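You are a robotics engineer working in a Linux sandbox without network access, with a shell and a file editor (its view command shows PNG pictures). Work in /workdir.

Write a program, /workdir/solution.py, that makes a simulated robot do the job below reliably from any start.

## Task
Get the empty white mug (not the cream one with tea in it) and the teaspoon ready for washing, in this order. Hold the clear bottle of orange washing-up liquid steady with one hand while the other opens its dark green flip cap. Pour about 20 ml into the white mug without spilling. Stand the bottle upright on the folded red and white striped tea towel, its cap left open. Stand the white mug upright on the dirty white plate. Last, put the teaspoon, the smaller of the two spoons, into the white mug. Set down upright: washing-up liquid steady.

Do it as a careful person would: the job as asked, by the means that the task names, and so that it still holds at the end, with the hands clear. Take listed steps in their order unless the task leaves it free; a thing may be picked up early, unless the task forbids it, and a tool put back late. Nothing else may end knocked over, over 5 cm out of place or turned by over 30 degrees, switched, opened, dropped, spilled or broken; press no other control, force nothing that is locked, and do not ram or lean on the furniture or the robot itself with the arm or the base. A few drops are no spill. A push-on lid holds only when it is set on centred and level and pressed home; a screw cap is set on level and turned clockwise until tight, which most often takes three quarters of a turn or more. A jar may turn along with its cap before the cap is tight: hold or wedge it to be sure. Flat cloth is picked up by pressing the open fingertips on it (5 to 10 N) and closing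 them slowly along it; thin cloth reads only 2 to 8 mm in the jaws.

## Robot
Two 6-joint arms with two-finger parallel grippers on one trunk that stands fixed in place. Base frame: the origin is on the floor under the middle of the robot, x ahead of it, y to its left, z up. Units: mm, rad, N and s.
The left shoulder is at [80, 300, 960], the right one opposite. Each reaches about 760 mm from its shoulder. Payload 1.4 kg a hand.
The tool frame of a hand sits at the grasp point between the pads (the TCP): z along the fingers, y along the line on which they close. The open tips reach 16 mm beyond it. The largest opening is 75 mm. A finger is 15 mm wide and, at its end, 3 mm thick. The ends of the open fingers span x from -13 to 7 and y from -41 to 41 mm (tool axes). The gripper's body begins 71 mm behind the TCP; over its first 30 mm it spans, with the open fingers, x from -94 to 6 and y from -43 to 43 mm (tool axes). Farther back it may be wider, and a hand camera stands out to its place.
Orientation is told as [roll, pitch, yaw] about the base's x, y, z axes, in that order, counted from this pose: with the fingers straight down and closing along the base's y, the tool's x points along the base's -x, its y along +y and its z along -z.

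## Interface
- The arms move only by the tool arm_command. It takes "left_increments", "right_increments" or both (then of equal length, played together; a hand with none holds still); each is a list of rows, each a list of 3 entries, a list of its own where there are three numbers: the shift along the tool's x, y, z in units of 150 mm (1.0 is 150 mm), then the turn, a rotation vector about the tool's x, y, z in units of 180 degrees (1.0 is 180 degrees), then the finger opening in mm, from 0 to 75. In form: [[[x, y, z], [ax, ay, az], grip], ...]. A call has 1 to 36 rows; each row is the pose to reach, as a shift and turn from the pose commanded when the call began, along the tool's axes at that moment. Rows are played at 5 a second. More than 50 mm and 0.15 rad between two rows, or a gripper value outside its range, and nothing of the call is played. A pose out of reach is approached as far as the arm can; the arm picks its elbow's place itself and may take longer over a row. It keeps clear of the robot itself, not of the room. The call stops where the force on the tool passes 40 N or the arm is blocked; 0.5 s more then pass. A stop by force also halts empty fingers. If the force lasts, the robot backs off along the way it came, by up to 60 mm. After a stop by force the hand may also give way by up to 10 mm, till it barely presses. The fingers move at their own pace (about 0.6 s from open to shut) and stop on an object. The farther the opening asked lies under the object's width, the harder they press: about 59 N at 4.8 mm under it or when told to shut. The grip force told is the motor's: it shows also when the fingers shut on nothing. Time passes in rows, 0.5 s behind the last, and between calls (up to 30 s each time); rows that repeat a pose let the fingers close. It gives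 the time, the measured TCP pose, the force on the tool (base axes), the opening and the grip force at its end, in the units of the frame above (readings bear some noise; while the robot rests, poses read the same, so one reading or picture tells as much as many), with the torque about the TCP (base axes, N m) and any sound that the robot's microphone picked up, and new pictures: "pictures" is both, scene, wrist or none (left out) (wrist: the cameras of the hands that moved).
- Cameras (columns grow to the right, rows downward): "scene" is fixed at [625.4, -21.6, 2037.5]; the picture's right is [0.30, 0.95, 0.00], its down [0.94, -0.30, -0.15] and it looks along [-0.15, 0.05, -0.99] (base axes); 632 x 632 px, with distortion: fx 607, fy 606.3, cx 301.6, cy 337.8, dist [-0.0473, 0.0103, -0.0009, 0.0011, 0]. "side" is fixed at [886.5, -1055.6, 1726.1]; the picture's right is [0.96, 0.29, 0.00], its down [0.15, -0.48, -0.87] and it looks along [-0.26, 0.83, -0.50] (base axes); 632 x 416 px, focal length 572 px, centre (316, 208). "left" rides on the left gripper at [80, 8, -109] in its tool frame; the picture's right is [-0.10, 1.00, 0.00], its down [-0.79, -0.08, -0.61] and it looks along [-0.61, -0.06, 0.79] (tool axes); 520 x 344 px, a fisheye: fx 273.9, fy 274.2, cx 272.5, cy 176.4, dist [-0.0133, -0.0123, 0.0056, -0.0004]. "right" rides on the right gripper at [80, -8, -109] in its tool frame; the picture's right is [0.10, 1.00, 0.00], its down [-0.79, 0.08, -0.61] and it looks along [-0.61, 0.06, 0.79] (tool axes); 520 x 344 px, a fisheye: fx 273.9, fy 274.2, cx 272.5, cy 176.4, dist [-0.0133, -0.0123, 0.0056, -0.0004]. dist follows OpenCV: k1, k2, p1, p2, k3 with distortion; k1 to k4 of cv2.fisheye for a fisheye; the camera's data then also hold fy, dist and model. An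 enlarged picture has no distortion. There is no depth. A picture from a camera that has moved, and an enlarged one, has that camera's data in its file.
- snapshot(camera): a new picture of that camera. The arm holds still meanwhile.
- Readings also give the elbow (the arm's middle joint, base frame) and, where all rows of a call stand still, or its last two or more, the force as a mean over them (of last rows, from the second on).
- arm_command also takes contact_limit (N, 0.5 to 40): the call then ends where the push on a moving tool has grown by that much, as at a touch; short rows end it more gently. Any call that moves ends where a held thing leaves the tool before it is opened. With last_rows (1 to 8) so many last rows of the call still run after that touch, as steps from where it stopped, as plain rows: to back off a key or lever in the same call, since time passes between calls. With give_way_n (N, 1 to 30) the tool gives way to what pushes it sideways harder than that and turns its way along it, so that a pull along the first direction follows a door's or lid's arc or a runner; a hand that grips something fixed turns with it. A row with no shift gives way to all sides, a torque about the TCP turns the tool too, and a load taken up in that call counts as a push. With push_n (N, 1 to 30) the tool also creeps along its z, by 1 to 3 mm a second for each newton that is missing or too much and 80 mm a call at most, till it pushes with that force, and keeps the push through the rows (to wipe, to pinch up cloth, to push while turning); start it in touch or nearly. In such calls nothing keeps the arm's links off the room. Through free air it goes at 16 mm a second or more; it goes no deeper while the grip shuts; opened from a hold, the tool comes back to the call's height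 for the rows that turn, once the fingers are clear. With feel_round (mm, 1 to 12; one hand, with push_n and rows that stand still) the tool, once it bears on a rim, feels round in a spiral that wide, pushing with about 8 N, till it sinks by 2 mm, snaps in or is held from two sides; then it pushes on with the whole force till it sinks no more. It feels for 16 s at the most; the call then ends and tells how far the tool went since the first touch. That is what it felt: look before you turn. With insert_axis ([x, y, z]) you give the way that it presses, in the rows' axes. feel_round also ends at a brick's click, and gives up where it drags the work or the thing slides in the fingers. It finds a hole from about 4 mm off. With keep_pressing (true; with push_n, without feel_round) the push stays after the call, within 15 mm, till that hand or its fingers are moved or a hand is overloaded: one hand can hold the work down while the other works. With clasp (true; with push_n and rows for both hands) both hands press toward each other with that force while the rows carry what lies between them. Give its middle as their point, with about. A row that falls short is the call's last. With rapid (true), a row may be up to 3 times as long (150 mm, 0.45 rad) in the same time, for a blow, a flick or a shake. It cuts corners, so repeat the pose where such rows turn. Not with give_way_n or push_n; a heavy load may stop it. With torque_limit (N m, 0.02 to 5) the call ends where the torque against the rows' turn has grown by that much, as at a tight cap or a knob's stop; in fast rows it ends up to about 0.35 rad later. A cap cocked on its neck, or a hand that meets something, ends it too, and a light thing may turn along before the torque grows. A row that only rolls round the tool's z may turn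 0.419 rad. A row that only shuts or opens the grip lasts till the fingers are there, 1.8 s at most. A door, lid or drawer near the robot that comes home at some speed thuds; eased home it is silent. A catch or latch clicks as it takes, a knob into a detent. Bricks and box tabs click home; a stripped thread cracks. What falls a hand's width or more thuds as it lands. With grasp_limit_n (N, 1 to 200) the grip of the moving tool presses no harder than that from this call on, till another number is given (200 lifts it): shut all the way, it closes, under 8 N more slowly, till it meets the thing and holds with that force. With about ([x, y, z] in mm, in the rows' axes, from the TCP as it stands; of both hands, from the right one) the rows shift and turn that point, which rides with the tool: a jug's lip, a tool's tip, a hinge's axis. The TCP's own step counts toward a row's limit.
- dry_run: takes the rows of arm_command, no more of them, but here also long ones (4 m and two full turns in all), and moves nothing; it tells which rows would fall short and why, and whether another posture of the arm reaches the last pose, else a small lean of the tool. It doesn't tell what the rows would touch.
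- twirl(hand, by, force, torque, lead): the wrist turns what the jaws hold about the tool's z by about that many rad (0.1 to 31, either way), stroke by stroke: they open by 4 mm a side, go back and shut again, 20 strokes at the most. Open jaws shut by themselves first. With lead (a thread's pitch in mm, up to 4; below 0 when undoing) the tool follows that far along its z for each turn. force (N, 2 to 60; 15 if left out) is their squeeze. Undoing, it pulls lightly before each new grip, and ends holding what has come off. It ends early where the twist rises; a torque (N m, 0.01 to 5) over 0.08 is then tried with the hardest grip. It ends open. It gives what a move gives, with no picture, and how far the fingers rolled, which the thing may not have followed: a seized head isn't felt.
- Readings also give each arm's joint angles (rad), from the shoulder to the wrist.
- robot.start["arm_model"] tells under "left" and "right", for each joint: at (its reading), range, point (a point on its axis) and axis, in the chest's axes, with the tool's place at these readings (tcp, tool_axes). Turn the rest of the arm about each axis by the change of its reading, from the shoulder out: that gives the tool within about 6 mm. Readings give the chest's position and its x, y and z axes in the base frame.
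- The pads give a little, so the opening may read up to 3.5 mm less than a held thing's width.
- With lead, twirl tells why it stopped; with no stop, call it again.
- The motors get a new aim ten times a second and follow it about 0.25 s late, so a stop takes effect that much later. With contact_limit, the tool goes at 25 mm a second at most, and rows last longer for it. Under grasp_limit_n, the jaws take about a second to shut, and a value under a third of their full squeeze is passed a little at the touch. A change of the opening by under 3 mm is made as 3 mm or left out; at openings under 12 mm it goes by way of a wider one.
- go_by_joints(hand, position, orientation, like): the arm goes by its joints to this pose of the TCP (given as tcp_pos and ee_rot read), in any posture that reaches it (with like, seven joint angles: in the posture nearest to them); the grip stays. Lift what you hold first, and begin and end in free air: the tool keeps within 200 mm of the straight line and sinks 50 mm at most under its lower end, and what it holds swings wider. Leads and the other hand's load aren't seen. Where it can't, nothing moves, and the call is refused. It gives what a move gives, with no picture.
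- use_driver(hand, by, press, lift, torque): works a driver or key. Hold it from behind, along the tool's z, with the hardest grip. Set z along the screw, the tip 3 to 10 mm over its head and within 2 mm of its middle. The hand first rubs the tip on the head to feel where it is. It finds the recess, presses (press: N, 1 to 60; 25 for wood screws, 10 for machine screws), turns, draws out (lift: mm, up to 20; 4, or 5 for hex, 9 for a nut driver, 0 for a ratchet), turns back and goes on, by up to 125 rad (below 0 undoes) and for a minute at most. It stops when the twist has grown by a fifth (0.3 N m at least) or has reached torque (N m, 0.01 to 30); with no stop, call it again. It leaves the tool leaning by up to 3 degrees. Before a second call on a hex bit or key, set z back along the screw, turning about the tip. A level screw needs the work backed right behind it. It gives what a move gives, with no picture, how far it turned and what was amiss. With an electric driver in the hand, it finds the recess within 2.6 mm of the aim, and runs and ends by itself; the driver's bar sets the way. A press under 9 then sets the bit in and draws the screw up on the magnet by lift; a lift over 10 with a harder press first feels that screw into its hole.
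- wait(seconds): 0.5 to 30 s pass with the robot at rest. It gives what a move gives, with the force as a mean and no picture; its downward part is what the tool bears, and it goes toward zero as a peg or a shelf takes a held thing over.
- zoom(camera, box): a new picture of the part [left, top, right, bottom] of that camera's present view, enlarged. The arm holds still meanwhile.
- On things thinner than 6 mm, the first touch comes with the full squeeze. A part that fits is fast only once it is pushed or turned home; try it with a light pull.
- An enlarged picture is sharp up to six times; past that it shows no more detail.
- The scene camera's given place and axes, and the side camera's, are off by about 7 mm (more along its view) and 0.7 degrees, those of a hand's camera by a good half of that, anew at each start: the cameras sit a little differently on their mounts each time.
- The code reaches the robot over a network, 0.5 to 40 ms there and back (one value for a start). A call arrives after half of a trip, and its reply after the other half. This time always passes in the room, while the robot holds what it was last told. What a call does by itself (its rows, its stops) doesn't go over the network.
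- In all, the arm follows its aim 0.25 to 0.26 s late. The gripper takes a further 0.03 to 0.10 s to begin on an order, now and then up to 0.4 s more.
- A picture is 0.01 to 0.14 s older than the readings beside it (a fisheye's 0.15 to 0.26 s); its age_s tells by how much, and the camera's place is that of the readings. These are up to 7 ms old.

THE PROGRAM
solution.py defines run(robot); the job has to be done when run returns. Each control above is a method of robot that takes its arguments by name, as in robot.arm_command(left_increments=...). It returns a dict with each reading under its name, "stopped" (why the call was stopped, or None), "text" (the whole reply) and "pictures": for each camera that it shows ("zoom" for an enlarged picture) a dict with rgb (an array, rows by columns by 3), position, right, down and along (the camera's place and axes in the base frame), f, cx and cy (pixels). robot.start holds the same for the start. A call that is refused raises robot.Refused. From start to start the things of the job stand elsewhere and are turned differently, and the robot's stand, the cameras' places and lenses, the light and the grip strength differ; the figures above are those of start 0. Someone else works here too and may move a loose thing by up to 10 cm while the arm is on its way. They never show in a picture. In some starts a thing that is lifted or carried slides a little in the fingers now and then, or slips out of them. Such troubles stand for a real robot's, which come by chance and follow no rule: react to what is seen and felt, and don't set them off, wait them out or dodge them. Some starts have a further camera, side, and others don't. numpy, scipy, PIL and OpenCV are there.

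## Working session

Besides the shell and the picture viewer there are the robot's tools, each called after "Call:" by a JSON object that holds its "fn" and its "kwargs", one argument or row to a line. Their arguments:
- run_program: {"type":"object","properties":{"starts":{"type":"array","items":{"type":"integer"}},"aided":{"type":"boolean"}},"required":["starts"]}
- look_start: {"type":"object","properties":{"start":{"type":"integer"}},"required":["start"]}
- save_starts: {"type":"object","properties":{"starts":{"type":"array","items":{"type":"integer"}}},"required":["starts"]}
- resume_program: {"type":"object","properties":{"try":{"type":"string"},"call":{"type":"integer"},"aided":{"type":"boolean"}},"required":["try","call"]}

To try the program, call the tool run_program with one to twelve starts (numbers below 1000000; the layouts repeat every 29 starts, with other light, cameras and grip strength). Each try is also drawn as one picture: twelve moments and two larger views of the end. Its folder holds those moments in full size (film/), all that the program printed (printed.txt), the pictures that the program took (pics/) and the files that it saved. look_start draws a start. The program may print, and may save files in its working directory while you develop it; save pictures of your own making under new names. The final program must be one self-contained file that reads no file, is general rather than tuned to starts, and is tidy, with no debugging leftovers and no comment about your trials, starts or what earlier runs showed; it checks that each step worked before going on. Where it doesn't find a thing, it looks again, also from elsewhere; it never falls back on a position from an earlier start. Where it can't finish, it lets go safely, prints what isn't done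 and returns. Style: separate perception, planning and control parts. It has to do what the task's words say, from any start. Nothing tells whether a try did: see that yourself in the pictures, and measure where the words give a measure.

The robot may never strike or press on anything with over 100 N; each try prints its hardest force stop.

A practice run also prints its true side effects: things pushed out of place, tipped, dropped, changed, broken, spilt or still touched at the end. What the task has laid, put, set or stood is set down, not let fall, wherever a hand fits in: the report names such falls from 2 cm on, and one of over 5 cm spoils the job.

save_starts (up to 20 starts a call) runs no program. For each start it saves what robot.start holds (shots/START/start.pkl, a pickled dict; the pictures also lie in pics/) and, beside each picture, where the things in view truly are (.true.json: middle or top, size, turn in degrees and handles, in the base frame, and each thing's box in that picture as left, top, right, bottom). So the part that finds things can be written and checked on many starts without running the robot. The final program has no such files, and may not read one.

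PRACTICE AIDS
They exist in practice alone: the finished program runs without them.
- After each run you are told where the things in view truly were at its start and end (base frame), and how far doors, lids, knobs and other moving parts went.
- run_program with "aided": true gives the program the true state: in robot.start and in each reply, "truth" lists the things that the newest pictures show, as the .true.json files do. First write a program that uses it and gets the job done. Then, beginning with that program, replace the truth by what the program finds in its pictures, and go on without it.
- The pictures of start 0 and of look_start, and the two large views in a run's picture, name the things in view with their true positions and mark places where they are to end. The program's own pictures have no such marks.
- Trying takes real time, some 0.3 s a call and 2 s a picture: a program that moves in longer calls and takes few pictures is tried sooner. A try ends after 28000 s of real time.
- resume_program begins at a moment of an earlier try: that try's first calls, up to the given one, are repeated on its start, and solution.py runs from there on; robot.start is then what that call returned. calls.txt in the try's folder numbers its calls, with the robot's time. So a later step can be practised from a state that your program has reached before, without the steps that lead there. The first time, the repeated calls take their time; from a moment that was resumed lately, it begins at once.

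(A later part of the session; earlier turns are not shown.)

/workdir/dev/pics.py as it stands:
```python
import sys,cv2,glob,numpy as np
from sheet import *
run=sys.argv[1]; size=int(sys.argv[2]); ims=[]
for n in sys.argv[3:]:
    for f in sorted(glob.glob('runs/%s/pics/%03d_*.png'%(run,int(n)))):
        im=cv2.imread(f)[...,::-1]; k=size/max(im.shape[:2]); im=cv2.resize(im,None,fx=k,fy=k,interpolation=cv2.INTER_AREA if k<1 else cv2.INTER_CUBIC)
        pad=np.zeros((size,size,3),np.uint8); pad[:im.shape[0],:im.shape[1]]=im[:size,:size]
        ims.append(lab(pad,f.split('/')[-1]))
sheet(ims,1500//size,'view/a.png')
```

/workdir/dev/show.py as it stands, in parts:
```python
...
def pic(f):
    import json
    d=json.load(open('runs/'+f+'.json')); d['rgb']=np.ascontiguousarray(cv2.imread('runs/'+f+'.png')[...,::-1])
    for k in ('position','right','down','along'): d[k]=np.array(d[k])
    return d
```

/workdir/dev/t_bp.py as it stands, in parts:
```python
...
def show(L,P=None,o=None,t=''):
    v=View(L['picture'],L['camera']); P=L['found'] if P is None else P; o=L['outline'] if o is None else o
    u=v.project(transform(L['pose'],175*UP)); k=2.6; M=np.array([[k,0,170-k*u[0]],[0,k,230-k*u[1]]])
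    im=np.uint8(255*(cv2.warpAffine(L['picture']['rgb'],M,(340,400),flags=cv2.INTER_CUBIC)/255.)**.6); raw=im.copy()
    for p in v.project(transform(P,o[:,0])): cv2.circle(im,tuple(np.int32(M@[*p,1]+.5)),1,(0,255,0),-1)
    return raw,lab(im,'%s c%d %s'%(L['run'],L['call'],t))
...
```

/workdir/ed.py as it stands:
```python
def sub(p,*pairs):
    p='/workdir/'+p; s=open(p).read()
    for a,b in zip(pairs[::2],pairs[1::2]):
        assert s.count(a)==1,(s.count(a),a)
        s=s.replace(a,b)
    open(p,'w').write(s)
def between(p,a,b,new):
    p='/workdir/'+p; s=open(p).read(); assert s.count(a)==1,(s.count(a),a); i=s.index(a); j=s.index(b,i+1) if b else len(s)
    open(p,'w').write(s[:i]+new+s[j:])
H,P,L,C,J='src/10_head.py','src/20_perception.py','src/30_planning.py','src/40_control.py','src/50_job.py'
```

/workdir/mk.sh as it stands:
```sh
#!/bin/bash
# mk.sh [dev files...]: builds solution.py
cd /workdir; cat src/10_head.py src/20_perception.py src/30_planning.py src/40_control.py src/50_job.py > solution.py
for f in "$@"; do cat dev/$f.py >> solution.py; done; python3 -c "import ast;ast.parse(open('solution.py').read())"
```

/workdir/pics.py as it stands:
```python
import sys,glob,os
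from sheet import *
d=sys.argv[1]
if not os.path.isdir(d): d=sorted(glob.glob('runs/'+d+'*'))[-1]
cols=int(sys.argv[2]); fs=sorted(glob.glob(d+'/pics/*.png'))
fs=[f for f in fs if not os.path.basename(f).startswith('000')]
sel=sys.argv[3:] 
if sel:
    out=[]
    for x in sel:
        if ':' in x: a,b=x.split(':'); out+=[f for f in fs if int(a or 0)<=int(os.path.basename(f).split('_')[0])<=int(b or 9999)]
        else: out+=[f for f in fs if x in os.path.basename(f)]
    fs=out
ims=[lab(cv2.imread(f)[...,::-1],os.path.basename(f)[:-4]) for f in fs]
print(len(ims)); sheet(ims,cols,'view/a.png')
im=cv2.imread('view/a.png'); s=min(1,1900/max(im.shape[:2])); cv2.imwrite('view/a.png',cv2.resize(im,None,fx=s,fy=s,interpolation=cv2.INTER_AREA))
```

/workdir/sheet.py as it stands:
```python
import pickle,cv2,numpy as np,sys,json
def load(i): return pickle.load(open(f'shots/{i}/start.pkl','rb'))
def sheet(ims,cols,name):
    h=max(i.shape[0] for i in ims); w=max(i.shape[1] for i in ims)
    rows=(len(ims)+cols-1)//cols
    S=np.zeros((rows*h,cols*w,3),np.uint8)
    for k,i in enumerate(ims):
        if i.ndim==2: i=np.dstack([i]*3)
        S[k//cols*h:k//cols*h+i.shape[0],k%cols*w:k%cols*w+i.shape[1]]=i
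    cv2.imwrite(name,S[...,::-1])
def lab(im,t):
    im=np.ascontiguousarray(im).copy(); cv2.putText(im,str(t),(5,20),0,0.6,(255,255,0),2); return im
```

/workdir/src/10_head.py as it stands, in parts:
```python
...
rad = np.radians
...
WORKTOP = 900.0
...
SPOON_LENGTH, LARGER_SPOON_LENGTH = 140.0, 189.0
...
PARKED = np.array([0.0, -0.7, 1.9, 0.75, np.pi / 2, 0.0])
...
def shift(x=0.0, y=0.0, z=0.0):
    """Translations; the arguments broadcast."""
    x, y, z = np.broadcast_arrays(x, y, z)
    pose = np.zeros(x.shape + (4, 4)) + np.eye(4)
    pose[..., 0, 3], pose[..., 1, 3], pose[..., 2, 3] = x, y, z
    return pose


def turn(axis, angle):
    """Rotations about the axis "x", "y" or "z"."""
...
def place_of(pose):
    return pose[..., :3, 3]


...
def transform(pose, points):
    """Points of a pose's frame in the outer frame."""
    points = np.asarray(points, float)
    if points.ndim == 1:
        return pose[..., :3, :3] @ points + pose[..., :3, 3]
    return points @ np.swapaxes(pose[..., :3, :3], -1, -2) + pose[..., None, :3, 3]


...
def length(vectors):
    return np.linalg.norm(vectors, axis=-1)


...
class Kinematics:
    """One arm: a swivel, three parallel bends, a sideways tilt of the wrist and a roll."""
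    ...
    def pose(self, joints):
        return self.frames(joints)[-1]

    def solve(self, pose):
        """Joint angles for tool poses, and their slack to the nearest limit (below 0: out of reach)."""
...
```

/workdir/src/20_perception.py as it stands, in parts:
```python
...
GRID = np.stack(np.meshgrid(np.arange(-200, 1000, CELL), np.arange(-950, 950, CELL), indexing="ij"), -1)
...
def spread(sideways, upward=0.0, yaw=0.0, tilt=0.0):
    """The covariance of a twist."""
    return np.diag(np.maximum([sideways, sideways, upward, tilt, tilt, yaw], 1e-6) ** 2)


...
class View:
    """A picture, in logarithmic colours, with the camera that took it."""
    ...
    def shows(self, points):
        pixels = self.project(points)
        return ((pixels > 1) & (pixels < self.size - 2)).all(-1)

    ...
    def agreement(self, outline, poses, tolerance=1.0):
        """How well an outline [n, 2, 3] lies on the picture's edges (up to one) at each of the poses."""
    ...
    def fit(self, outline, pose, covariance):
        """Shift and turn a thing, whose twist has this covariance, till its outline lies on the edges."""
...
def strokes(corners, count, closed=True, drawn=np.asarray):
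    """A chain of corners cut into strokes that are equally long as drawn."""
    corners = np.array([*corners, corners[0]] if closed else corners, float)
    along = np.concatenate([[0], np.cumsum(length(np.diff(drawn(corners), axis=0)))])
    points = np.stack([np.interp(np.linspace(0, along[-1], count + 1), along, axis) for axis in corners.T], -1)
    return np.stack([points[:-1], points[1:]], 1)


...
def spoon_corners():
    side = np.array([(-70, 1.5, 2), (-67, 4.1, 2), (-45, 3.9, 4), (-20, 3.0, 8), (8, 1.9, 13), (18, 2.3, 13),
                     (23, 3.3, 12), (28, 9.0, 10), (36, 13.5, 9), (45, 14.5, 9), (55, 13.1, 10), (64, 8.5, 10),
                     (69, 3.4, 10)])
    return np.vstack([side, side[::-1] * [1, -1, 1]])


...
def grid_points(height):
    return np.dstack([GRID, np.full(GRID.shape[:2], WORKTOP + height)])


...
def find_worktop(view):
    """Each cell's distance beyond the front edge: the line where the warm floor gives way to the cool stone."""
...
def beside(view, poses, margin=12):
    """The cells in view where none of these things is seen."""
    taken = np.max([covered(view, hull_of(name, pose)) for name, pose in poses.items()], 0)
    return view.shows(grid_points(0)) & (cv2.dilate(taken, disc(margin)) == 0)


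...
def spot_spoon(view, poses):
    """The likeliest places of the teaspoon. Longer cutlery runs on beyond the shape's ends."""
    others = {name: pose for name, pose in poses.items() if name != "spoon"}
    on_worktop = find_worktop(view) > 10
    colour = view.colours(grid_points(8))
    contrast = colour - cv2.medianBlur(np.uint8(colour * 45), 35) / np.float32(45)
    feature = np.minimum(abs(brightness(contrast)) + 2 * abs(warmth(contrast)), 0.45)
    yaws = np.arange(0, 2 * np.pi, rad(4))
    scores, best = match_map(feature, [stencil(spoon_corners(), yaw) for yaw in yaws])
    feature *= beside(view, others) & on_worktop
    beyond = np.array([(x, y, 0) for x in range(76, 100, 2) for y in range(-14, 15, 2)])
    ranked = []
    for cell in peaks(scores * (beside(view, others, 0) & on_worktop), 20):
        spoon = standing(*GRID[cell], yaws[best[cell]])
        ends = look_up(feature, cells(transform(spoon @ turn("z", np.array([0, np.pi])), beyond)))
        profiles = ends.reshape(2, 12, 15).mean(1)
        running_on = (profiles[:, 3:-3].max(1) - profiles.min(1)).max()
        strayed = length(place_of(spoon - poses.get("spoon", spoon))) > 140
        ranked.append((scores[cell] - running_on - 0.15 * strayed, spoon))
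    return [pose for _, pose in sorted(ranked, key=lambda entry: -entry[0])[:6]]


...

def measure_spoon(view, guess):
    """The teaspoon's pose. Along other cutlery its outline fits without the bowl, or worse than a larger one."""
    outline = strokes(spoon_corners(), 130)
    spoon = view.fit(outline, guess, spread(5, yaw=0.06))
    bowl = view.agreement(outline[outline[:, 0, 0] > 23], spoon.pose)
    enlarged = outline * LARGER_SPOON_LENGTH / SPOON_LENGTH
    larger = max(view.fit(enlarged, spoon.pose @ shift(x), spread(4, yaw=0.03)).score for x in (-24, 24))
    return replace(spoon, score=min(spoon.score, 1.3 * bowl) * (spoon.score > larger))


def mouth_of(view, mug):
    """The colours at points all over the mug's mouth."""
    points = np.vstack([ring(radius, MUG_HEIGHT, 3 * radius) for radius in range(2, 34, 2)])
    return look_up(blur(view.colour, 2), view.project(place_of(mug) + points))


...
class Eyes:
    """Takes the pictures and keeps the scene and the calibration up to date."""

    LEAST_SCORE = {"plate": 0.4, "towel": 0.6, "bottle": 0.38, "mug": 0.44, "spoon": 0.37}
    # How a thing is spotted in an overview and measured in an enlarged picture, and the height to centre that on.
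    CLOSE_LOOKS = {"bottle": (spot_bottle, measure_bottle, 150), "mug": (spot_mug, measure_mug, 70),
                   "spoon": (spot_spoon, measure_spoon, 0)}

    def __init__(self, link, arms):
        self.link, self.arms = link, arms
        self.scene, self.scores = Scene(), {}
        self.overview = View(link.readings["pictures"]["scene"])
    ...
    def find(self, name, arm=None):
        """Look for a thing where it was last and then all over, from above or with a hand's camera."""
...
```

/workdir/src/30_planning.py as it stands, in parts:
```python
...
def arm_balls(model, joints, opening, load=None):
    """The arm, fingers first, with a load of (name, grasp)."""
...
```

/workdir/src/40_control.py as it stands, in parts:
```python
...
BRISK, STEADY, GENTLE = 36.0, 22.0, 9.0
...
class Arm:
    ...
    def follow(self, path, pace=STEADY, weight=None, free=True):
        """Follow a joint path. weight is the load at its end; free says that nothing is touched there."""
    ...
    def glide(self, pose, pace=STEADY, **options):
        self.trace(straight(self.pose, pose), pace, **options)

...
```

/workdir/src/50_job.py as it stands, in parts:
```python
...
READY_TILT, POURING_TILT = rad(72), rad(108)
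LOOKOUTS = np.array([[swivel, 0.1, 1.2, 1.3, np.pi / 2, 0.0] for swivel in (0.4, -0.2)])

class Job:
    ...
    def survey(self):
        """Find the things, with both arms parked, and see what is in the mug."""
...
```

View /workdir/view/a.png

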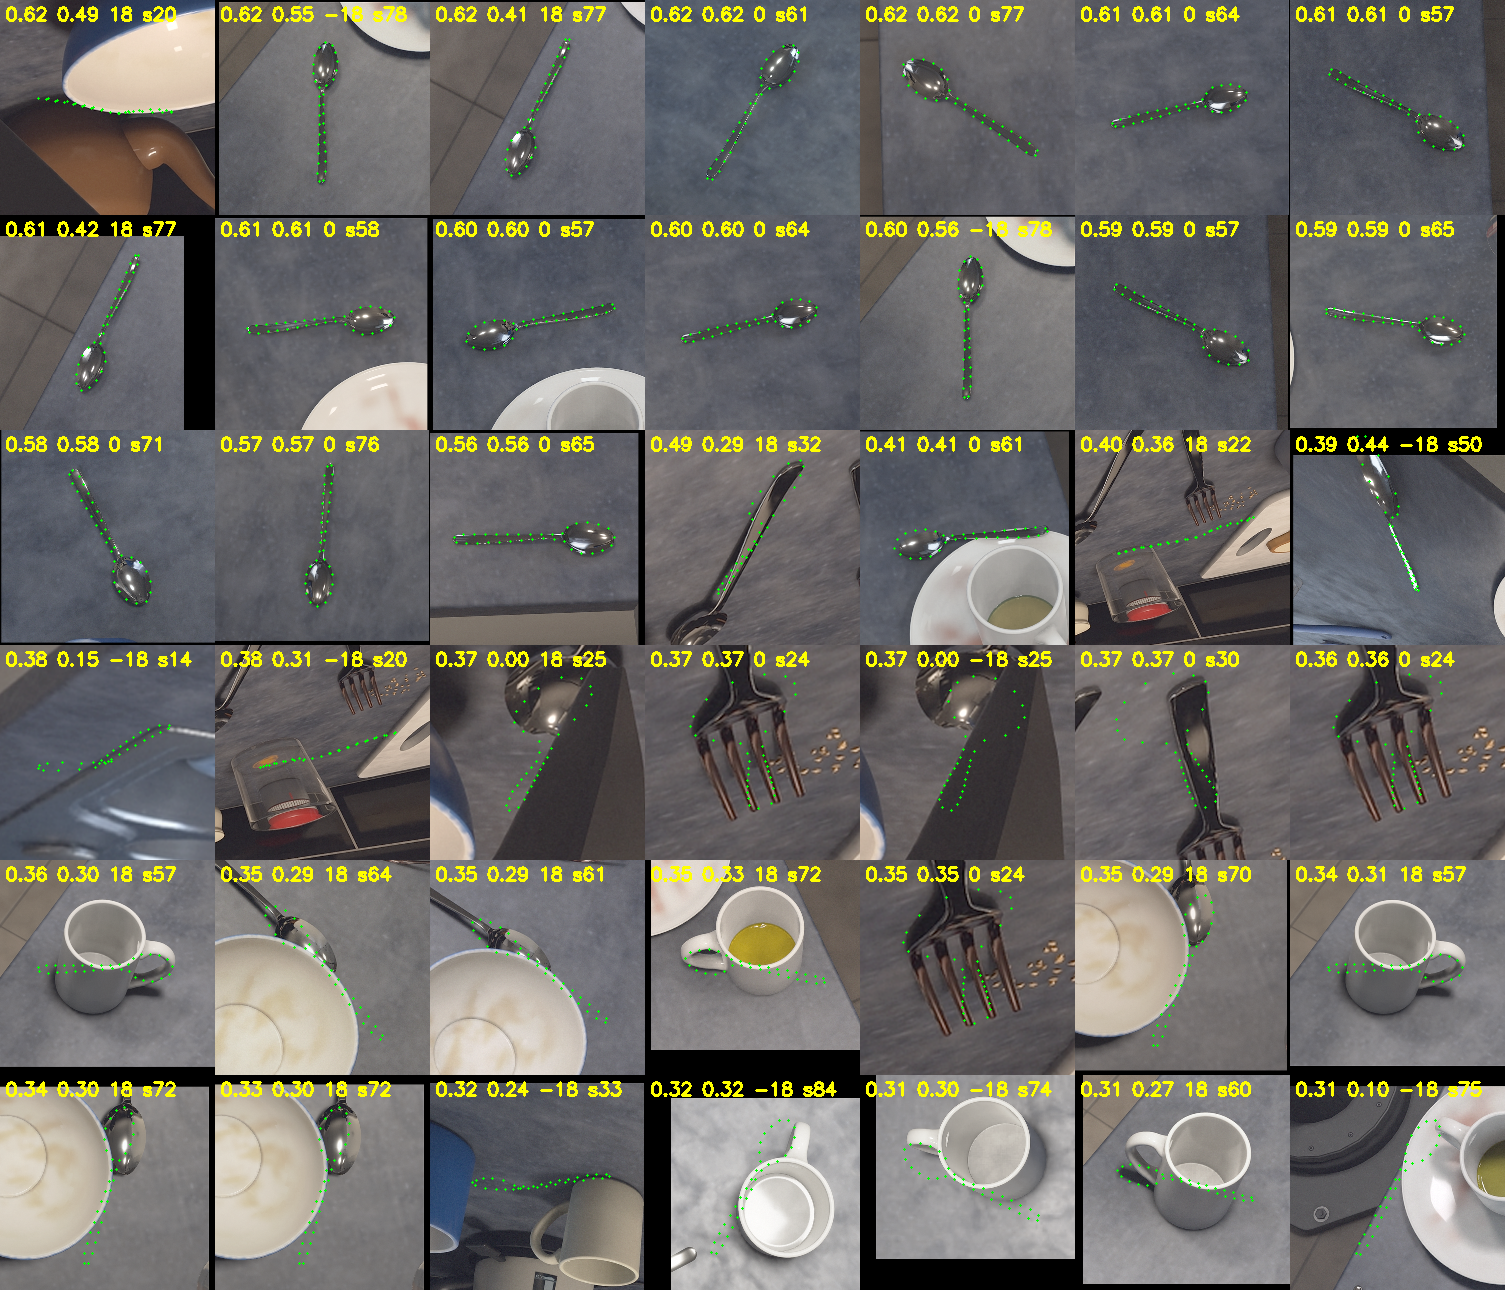

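```bash
cd /workdir; export PYTHONPATH=$PYTHONPATH:.:dev; cat > /tmp/e1.py <<'EOF'
from ed import *
between(P,'def measure_spoon(view, guess):','''

def mouth_of''','''def measure_spoon(view, guess):
    """The teaspoon's pose; it may lie rolled to a side. Along other cutlery its outline fits without the bowl,
    or worse than a larger one."""
    flat = strokes(spoon_corners(), 130)
    outlines = [transform(shift(z=8) @ turn("x", roll) @ shift(z=-8), flat) for roll in rad([0, -18, 18])]
    spoon, outline = max(((view.fit(outline, guess, spread(5, yaw=0.06)), outline) for outline in outlines),
                         key=lambda entry: entry[0].score)
    bowl = view.agreement(outline[flat[:, 0, 0] > 23], spoon.pose)
    enlarged = flat * LARGER_SPOON_LENGTH / SPOON_LENGTH
    larger = max(view.fit(enlarged, spoon.pose @ shift(x), spread(4, yaw=0.03)).score for x in (-24, 24))
    return replace(spoon, score=min(spoon.score, 1.3 * bowl) * (spoon.score > larger))
''')
sub(P,'''    """The likeliest places of the teaspoon. Longer cutlery runs on beyond the shape's ends."""
''','''    """The likeliest places of the teaspoon, among those seen steeply enough for its shape to show.
    Longer cutlery runs on beyond the shape's ends."""
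''','''    on_worktop = find_worktop(view) > 10
''','''    on_worktop, eye = find_worktop(view) > 10, place_of(view.camera)
    steep = length(GRID - eye[:2]) < 1.3 * (eye[2] - WORKTOP)
''','''(beside(view, others, 0) & on_worktop), 20)''','''(beside(view, others, 0) & on_worktop & steep), 20)''',
'"spoon": 0.37}','"spoon": 0.38}')
EOF
python3 /tmp/e1.py; cat > /tmp/t.py <<'EOF'
exec(open('dev/t_s6.py').read().split("ims=[]")[0])
import json
for run in ('056_start26','056_start28','056_start23'):
    for f in sorted(glob.glob('runs/%s/pics/*_left.json'%run)+glob.glob('runs/%s/pics/*_right.json'%run)):
        d=json.load(open(f))
        if d['position'][2]>1230: print(run,f[-14:],d['position'],d['along'],end=' | ')
    print()
EOF
python3 /tmp/t.py | cut -c1-900
```

```text
(no output)
```

```bash
cd /workdir; export PYTHONPATH=$PYTHONPATH:.:dev; cat > /tmp/t.py <<'EOF'
exec(open('dev/t_s6.py').read().split("ims=[]")[0])
for f in ('30_planning','40_control','50_job'): exec(open(f'src/{f}.py').read())
for side in ('left','right'):
    k=Kinematics(side,[0,0,960])
    for q in LOOKOUTS:
        P=k.pose(q); print(side,place_of(P),transform(P,[80,0,-109]),P[:3,:3]@[-.61,0,.79], 'lowest ball',(lambda b:(b[:,2]-b[:,3])[:50].min())(arm_balls(k,q,75)))
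for q in ([0.4,0.1,0.8,1.3,np.pi/2,0],[0.4,0.1,0.9,1.2,np.pi/2,0],[0.4,0.2,0.7,1.3,np.pi/2,0],[0.4,0.3,0.5,1.3,np.pi/2,0],[0.4,0.3,0.6,1.3,np.pi/2,0]):
    q=np.array(q);P=k.pose(q); print(q,place_of(P),transform(P,[80,0,-109]),P[:3,:3]@[-.61,0,.79],k.solve(P)[1])
EOF
python3 /tmp/t.py; ls runs/056_start26/pics | sed -n 40,110p | tr '\n' ' '
```

```text
left [ 384.87  162.65 1117.55] [ 269.98  211.22 1169.71] [ 0.86 -0.36 -0.36] lowest ball 1065.2506247917038
left [ 405.69  370.07 1117.55] [ 283.43  345.29 1169.71] [ 0.91  0.18 -0.36] lowest ball 1065.2506247917038
right [ 384.87 -162.65 1117.55] [ 269.98 -211.22 1169.71] [ 0.86  0.36 -0.36] lowest ball 1065.2506247917038
right [ 405.69 -370.07 1117.55] [ 283.43 -345.29 1169.71] [ 0.91 -0.18 -0.36] lowest ball 1065.2506247917038
[0.4  0.1  0.8  1.3  1.57 0.  ] [ 400.31 -156.12 1245.15] [ 275.78 -208.77 1244.62] [0.92 0.39 0.03] 0.23600000000000065
[0.4  0.1  0.9  1.2  1.57 0.  ] [ 417.92 -148.67 1228.72] [ 293.39 -201.32 1228.19] [0.92 0.39 0.03] 0.33599999999999963
[0.4  0.2  0.7  1.3  1.57 0.  ] [ 424.34 -145.96 1241.21] [ 299.81 -198.61 1240.67] [0.92 0.39 0.03] 0.23600000000000065
[0.4  0.3  0.5  1.3  1.57 0.  ] [ 444.34 -137.5  1266.82] [ 320.48 -189.87 1252.8 ] [0.91 0.39 0.13] 0.03980000000000075
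[0.4  0.3  0.6  1.3  1.57 0.  ] [ 447.89 -136.   1234.68] [ 323.36 -188.65 1234.15] [0.92 0.39 0.03] 0.13980000000000278
077_right.png 081_right.json 081_right.png 086_right.json 086_right.png 113_left.json 113_left.png 117_zoom.json 117_zoom.png 121_zoom.json 121_zoom.png 135_zoom.json 135_zoom.png 145_scene.json 145_scene.png 155_zoom.json 155_zoom.png 166_zoom.json 166_zoom.png 172_scene.json 172_scene.png 186_scene.json 186_scene.png 187_zoom.json 187_zoom.png 188_zoom.json 188_zoom.png 189_zoom.json 189_zoom.png 193_left.json 193_left.png 197_left.json 197_left.png 214_scene.json 214_scene.png 226_scene.json 226_scene.png 227_zoom.json 227_zoom.png 228_zoom.json 228_zoom.png 229_zoom.json 229_zoom.png 230_zoom.json 230_zoom.png 235_right.json 235_right.png 239_right.json 239_right.png 245_scene.json 245_scene.png 246_zoom.json 246_zoom.png 247_zoom.json 247_zoom.png 248_zoom.json 248_zoom.png 249_zoom.json 249_zoom.png 252_left.json 252_left.png 257_right.json 257_right.png 259_zoom.json 259_zoom.png 263_right.json 263_right.png 267_right.json 267_right.png 285_scene.json 285_scene.png 
```

```bash
cd /workdir; export PYTHONPATH=$PYTHONPATH:.:dev; cat > dev/t_look.py <<'EOF'
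exec(open('dev/t_s6.py').read().split("ims=[]")[0])
for f in ('30_planning','40_control','50_job'): exec(open(f'src/{f}.py').read())
k=Kinematics('right',[0,0,960]); p=pic('056_start26/pics/000_right')
mount=np.eye(4); mount[:3,:3]=np.transpose([[.1,1,0],[-.79,.08,-.61],[-.61,.06,.79]]); mount[:3,3]=[80,-8,-109]
G=grid_points(0)[::10,::10].reshape(-1,3); G=G[(G[:,0]>250)&(G[:,0]<780)&(G[:,1]<30)&(length(G[:,:2]-[60,-300])<720)&(G[:,1]>-700)]
print(len(G),'parked',place_of(k.pose(PARKED)),(lambda b:(b[:47,2]-b[:47,3]).min())(arm_balls(k,PARKED,75)))
v=View(p)
def cover(q):
    P=k.pose(q); v.camera=P@mount; eye=place_of(v.camera)
    ahead=(G-eye)@v.camera[:3,2]>0
    return v.shows(G)&ahead&(length(G[:,:2]-eye[:2])<1.3*(eye[2]-900))&unhidden2(eye,arm_balls(k,q,75)[:28])
def unhidden2(eye,b):
    d=G-eye; d/=length(d)[:,None]; c=b[:,:3]-eye; t=d@c.T
    return ((np.sqrt(((c**2).sum(-1)-t**2).clip(0))>b[:,3]+3)|(t<0)).all(-1)
print('old',np.any([cover(q) for q in LOOKOUTS],0).mean())
rng=np.random.default_rng(0); Q=np.round(rng.uniform([-.6,-.3,.5,.3,.6,-1.9],[1.0,.7,1.6,1.45,2.5,1.9],(30000,6)),1)
B=arm_balls(k,Q,75); ok=((B[:,:47,2]-B[:,:47,3]).min(-1)>1210)&((B[...,0]+B[...,3]).max(-1)<560)&((B[...,1]+B[...,3]).max(-1)<-20)&(k.solve(k.pose(Q))[1]>.08)&(B[...,2].max(-1)<1480)
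Q=Q[ok]; C=np.array([cover(q) for q in Q]); top=np.argsort(-C.mean(1))[:600]; Q,C=Q[top],C[top]
U=(C[:,None]|C[None]).mean(-1); 
for n in np.argsort(-U.ravel())[:10:2]:
    i,j=np.unravel_index(n,U.shape); print(U[i,j],Q[i],Q[j],C[i].mean(),C[j].mean(),transform(k.pose(Q[[i,j]]),mount[:3,3]).astype(int).tolist())
for q in ([0.4,0.2,0.7,1.3,1.57,1.8],[0.4,0.2,0.7,1.3,1.57,-1.8]): print(q,cover(np.array(q)).mean())
EOF
python3 dev/t_look.py
```

```text
890 parked [ 323.55 -300.   1176.98] 1123.0248787949715
old 0.36067415730337077
1.0 [-0.2 -0.2  1.1  1.1  1.3  1.4] [-0.2 -0.1  1.   1.4  1.   1.6] 0.6168539325842697 0.7775280898876404 [[280, -210, 1351], [269, -204, 1381]]
1.0 [ 0.1 -0.2  1.   1.4  0.8  1.2] [ 0.2 -0.1  1.1  1.4  2.3 -1.5] 0.5955056179775281 0.7898876404494382 [[147, -169, 1368], [271, -390, 1379]]
1.0 [-0.2 -0.1  1.   1.4  1.   1.6] [ 0.2 -0.1  0.8  1.3  1.5  1.5] 0.7775280898876404 0.7640449438202247 [[269, -204, 1381], [240, -134, 1382]]
1.0 [ 0.1 -0.   1.   1.   2.2  1.9] [-0.2 -0.1  1.   1.4  1.   1.6] 0.5078651685393258 0.7775280898876404 [[432, -199, 1356], [269, -204, 1381]]
1.0 [-0.2 -0.1  1.   1.4  1.   1.6] [-0.5  0.   0.7  1.4  2.  -1.2] 0.7775280898876404 0.6067415730337079 [[269, -204, 1381], [154, -501, 1378]]
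[0.4, 0.2, 0.7, 1.3, 1.57, 1.8] 0.6089887640449438
[0.4, 0.2, 0.7, 1.3, 1.57, -1.8] 0.4303370786516854
```

```bash
cd /workdir; export PYTHONPATH=$PYTHONPATH:.:dev; cat dev/looks.py; cat > /tmp/e1.py <<'EOF'
from ed import *
sub(J,'LOOKOUTS = np.array([[swivel, 0.1, 1.2, 1.3, np.pi / 2, 0.0] for swivel in (0.4, -0.2)])','''# Joint angles at which a hand's camera looks down on its half of the worktop from high up.
LOOKOUTS = np.array([[-0.2, -0.1, 1.0, 1.4, 1.0, 1.6], [0.2, -0.1, 1.1, 1.4, 2.3, -1.5]])''')
EOF
python3 /tmp/e1.py; python3 dev/t_look.py | sed -n 2p
```

```text
import pickle,glob,numpy as np
def look(i):
    d=pickle.load(open(glob.glob(f'/workdir/runs/02[34]_start{i}/look.pkl')[0],'rb'))
    T={}
    for t in d['truth']:
        k={'washing-up liquid bottle':'bottle','folded tea towel':'towel','side plate':'plate','teaspoon':'spoon','flip lid':'lid'}.get(t['name'],t['name'])
        if k in T: continue
        c=np.array(t['centre'],float); yaw=np.radians(t.get('yaw',0))
        if k=='mug': c[:2]-=19*np.array([np.cos(yaw),np.sin(yaw)])
        T[k]=np.array([c[0],c[1],yaw])
    d['T']=T
    return d
old 0.9786516853932584
```

```bash
cd /workdir; export PYTHONPATH=$PYTHONPATH:.:dev; cat > dev/lk.py <<'EOF'

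# ---- lookout test
def run(robot):
    j=Job(robot)
    for arm in j.arms:
        arm.glide(shift(-30, 0, 125) @ arm.pose, BRISK); arm.follow(np.linspace(arm.joints, PARKED, 30), BRISK)
    j.survey(); ref=dict(j.scene.poses); sc=dict(j.eyes.scores)
    print({k:place_of(v)[:2].astype(int).tolist() for k,v in ref.items()})
    for arm,lookout in product(j.arms,LOOKOUTS):
        arm.follow(np.linspace(arm.joints, lookout, 30), BRISK); line=[]
        for name in ('plate','towel','bottle','mug','spoon'):
            j.scene.poses.update(ref); del j.scene.poses[name]; j.eyes.scores.clear()
            if name!='plate' or True:
                try: ok=j.eyes.find(name,arm)
                except Exception as e: line.append('%s EXC %r'%(name,e)); continue
                if ok: line.append('%s %.2f d%d'%(name,j.eyes.scores[name],length(place_of(j.scene.poses[name]-ref[name]))))
        print(arm.side,np.abs(arm.joints-lookout).max().round(2),line)
        j.scene.poses.update(ref)
        arm.follow(np.linspace(arm.joints, PARKED, 30), BRISK)
EOF
./mk.sh lk
```

```text
(no output)
```

Call:
{"fn": "run_program", "kwargs": {
  "starts": [26,1,9,16],
  "aided": true
}}

```text
start 26: the program ran to its end; ended at 141 s after 113 calls; force stops 0; side effects: none; picture: runs/060_start26/film.png
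truly, at the start (base frame, mm): washing-up liquid bottle middle [536.0, 84.0, 1007.0], turned 113.0 degrees; flip lid middle [537.0, 84.0, 1118.0], turned to -0.0 degrees (shut 0.0, open 150.0); mug middle [408.0, 258.0, 947.0], turned -147.0 degrees; folded tea towel middle [697.0, -6.0, 908.0], turned 158.0 degrees; side plate middle [448.0, -124.0, 910.0], turned -68.0 degrees; teaspoon middle [497.0, -314.0, 907.0], turned 150.0 degrees; cutlery drawer middle [559.0, 150.0, 754.0], slid to 0.0 (shut 0.0, open 400.0); tumbler middle [550.0, -570.0, 946.0], turned -90.0 degrees; food cupboard door middle [374.0, -351.0, 503.0], turned to 0.0 degrees (shut 0.0, open 100.0); mug middle [690.0, -370.0, 947.0], turned -125.0 degrees; mug middle [730.0, -210.0, 947.0], turned -70.0 degrees; spoon middle [705.0, 335.0, 909.0], turned -16.0 degrees; utensil drawer middle [558.0, 150.0, 600.0], slid to 0.0 (shut 0.0, open 400.0)
truly, at the end (base frame, mm): washing-up liquid bottle middle [536.0, 84.0, 1007.0], turned 113.0 degrees; flip lid middle [537.0, 84.0, 1118.0], turned to -0.0 degrees (shut 0.0, open 150.0); mug middle [408.0, 258.0, 947.0], turned -147.0 degrees; folded tea towel middle [697.0, -6.0, 908.0], turned 158.0 degrees; side plate middle [448.0, -124.0, 910.0], turned -68.0 degrees; teaspoon middle [497.0, -314.0, 907.0], turned 150.0 degrees
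truly, parts that move: flip lid turns from 0 (shut) to 150 (open) degrees: -0 at the start, -0 to -0 on the way, -0 at the end; cutlery drawer slides from 0 (shut) to 400 (open) mm: 0 at the start, 0 to 0 on the way, 0 at the end; food cupboard door turns from 0 (shut) to 100 (open) degrees: 0 at the start, 0 to 0 on the way, 0 at the end; utensil drawer slides from 0 (shut) to 400 (open) mm: 0 at the start, 0 to 0 on the way, 0 at the end
{'plate': [441, -121], 'towel': [694, -6], 'bottle': [535, 86], 'mug': [422, 274], 'spoon': [489, -312]}
left 0.01 ['towel 0.66 d16', 'bottle 0.52 d8', 'spoon 0.40 d670']
left 0.01 []
right 0.01 ['towel 0.67 d49']
right 0.01 []

start 1: the program ran to its end; ended at 125 s after 97 calls; force stops 0; side effects: none; picture: runs/060_start1/film.png
truly, at the start (base frame, mm): washing-up liquid bottle middle [552.0, 100.0, 1007.0], turned 33.0 degrees; flip lid middle [553.0, 99.0, 1118.0], turned to -0.0 degrees (shut 0.0, open 150.0); mug middle [584.0, 368.0, 947.0], turned 82.0 degrees; folded tea towel middle [723.0, -13.0, 908.0], turned -165.0 degrees; side plate middle [500.0, -108.0, 910.0], turned 88.0 degrees; teaspoon middle [582.0, -306.0, 907.0], turned -173.0 degrees; cutlery drawer middle [609.0, 150.0, 754.0], slid to 0.0 (shut 0.0, open 400.0); tumbler middle [600.0, -570.0, 946.0], turned -90.0 degrees; food cupboard door middle [424.0, -351.0, 503.0], turned to 0.0 degrees (shut 0.0, open 100.0); utensil drawer middle [608.0, 150.0, 600.0], slid to 0.0 (shut 0.0, open 400.0)
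truly, at the end (base frame, mm): washing-up liquid bottle middle [552.0, 100.0, 1007.0], turned 33.0 degrees; flip lid middle [553.0, 99.0, 1118.0], turned to -0.0 degrees (shut 0.0, open 150.0); mug middle [584.0, 368.0, 947.0], turned 82.0 degrees; folded tea towel middle [723.0, -13.0, 908.0], turned -165.0 degrees; side plate middle [500.0, -108.0, 910.0], turned 88.0 degrees; teaspoon middle [582.0, -306.0, 907.0], turned -173.0 degrees
truly, parts that move: flip lid turns from 0 (shut) to 150 (open) degrees: -0 at the start, -0 to -0 on the way, -0 at the end; cutlery drawer slides from 0 (shut) to 400 (open) mm: 0 at the start, 0 to 0 on the way, 0 at the end; food cupboard door turns from 0 (shut) to 100 (open) degrees: 0 at the start, 0 to 0 on the way, 0 at the end; utensil drawer slides from 0 (shut) to 400 (open) mm: 0 at the start, 0 to 0 on the way, 0 at the end
{'plate': [512, -114], 'towel': [736, -18], 'bottle': [562, 93], 'mug': [591, 344], 'spoon': [593, -313]}
left 0.01 ['towel 0.98 d787', 'bottle 0.47 d19', 'spoon 0.52 d294']
left 0.01 ['spoon 0.49 d656']
right 0.01 ['plate 0.54 d39', 'towel 1.00 d499', 'mug 0.50 d548', 'spoon 0.70 d295']
right 0.01 ['mug 0.64 d717', 'spoon 0.40 d28']

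start 9: the program ran to its end; ended at 143 s after 114 calls; force stops 0; side effects: none; picture: runs/060_start9/film.png
truly, at the start (base frame, mm): washing-up liquid bottle middle [500.0, 98.0, 1007.0], turned 26.0 degrees; flip lid middle [501.0, 97.0, 1118.0], turned to -0.0 degrees (shut 0.0, open 150.0); mug middle [531.0, 391.0, 947.0], turned 112.0 degrees; folded tea towel middle [770.0, 70.0, 908.0], turned -90.0 degrees; side plate middle [580.0, -70.0, 910.0], turned -90.0 degrees; teaspoon middle [502.0, -249.0, 907.0], turned 150.0 degrees; cutlery drawer middle [659.0, 200.0, 754.0], slid to 0.0 (shut 0.0, open 400.0); tumbler middle [650.0, -520.0, 946.0], turned -90.0 degrees; food cupboard door middle [474.0, -301.0, 503.0], turned to 0.0 degrees (shut 0.0, open 100.0); utensil drawer middle [658.0, 200.0, 600.0], slid to 0.0 (shut 0.0, open 400.0); mug middle [790.0, -320.0, 947.0], turned -125.0 degrees; spoon middle [805.0, 385.0, 909.0], turned -16.0 degrees
truly, at the end (base frame, mm): washing-up liquid bottle middle [500.0, 98.0, 1007.0], turned 26.0 degrees; flip lid middle [501.0, 97.0, 1118.0], turned to -0.0 degrees (shut 0.0, open 150.0); mug middle [531.0, 391.0, 947.0], turned 112.0 degrees; folded tea towel middle [770.0, 70.0, 908.0], turned -90.0 degrees; side plate middle [580.0, -70.0, 910.0], turned -90.0 degrees; teaspoon middle [502.0, -249.0, 907.0], turned 150.0 degrees
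truly, parts that move: flip lid turns from 0 (shut) to 150 (open) degrees: -0 at the start, -0 to -0 on the way, -0 at the end; cutlery drawer slides from 0 (shut) to 400 (open) mm: 0 at the start, 0 to 0 on the way, 0 at the end; food cupboard door turns from 0 (shut) to 100 (open) degrees: 0 at the start, 0 to 0 on the way, 0 at the end; utensil drawer slides from 0 (shut) to 400 (open) mm: 0 at the start, 0 to 0 on the way, 0 at the end
{'plate': [592, -86], 'towel': [782, 54], 'bottle': [509, 85], 'mug': [549, 362], 'spoon': [510, -266]}
left 0.01 ['towel 0.87 d37']
left 0.01 []
right 0.02 ['towel 0.86 d90', 'spoon 0.40 d336']
right 0.01 ['spoon 0.53 d43']

start 16: the program ran to its end; ended at 129 s after 99 calls; force stops 0; side effects: none; picture: runs/060_start16/film.png
truly, at the start (base frame, mm): washing-up liquid bottle middle [453.0, 53.0, 1007.0], turned -107.0 degrees; flip lid middle [452.0, 53.0, 1118.0], turned to -0.0 degrees (shut 0.0, open 150.0); mug middle [495.0, 346.0, 947.0], turned 25.0 degrees; folded tea towel middle [753.0, -2.0, 908.0], turned -33.0 degrees; side plate middle [530.0, -120.0, 910.0], turned -90.0 degrees; teaspoon middle [598.0, -341.0, 907.0], turned 68.0 degrees; cutlery drawer middle [609.0, 150.0, 754.0], slid to 0.0 (shut 0.0, open 400.0); tumbler middle [600.0, -570.0, 946.0], turned -90.0 degrees; food cupboard door middle [424.0, -351.0, 503.0], turned to 0.0 degrees (shut 0.0, open 100.0); utensil drawer middle [608.0, 150.0, 600.0], slid to 0.0 (shut 0.0, open 400.0); mug middle [740.0, -370.0, 947.0], turned -125.0 degrees
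truly, at the end (base frame, mm): washing-up liquid bottle middle [453.0, 53.0, 1007.0], turned -107.0 degrees; flip lid middle [452.0, 53.0, 1118.0], turned to -0.0 degrees (shut 0.0, open 150.0); mug middle [495.0, 346.0, 947.0], turned 25.0 degrees; folded tea towel middle [753.0, -2.0, 908.0], turned -33.0 degrees; side plate middle [530.0, -120.0, 910.0], turned -90.0 degrees; teaspoon middle [598.0, -341.0, 907.0], turned 68.0 degrees
truly, parts that move: flip lid turns from 0 (shut) to 150 (open) degrees: -0 at the start, -0 to -0 on the way, -0 at the end; cutlery drawer slides from 0 (shut) to 400 (open) mm: 0 at the start, 0 to 0 on the way, 0 at the end; food cupboard door turns from 0 (shut) to 100 (open) degrees: 0 at the start, 0 to 0 on the way, 0 at the end; utensil drawer slides from 0 (shut) to 400 (open) mm: 0 at the start, 0 to 0 on the way, 0 at the end
{'plate': [529, -118], 'towel': [750, 2], 'bottle': [452, 54], 'mug': [475, 339], 'spoon': [600, -338]}
left 0.02 ['towel 0.97 d36']
left 0.0 ['spoon 0.42 d789']
right 0.01 ['plate 0.69 d7', 'towel 0.81 d28', 'spoon 0.52 d7']
right 0.01 ['mug 0.80 d749', 'spoon 0.62 d19']
```

```bash
cd /workdir; export PYTHONPATH=$PYTHONPATH:.:dev; for r in 1 26; do ls runs/060_start$r/pics/*.png | xargs -n1 basename | sed 's/.png//' | tr '\n' ' '; echo; done
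```

```text
000_left 000_right 000_scene 000_side 006_scene 007_zoom 008_zoom 009_zoom 010_zoom 015_left 017_left 019_left 022_zoom 024_left 026_left 029_zoom 034_left 036_left 038_left 041_zoom 043_left 045_left 048_zoom 053_right 055_right 057_right 060_zoom 062_right 065_zoom 067_right 070_zoom 072_zoom 074_zoom 076_zoom 079_zoom 081_zoom 086_right 089_right 091_right 093_zoom 096_right 098_zoom 100_right 103_zoom 105_zoom 107_zoom 109_zoom 112_zoom 114_zoom 
000_left 000_right 000_scene 000_side 006_scene 007_zoom 008_zoom 009_zoom 010_zoom 015_left 017_left 019_left 022_zoom 024_left 026_left 029_zoom 031_zoom 033_zoom 035_zoom 038_zoom 040_zoom 045_left 048_left 050_left 052_zoom 055_left 057_left 059_zoom 062_zoom 064_zoom 066_zoom 068_zoom 071_zoom 076_right 078_right 080_right 083_zoom 085_right 088_right 090_zoom 093_zoom 095_zoom 097_zoom 099_zoom 102_zoom 107_right 109_right 111_right 113_zoom 116_right 118_right 120_zoom 123_zoom 125_zoom 127_zoom 129_zoom 131_zoom 
```

```bash
cd /workdir; export PYTHONPATH=$PYTHONPATH:.:dev; python3 dev/pics.py 060_start1 375 15 34 53 86 29 48 65 81 98 103 114 6
```

```text
(no output)
```

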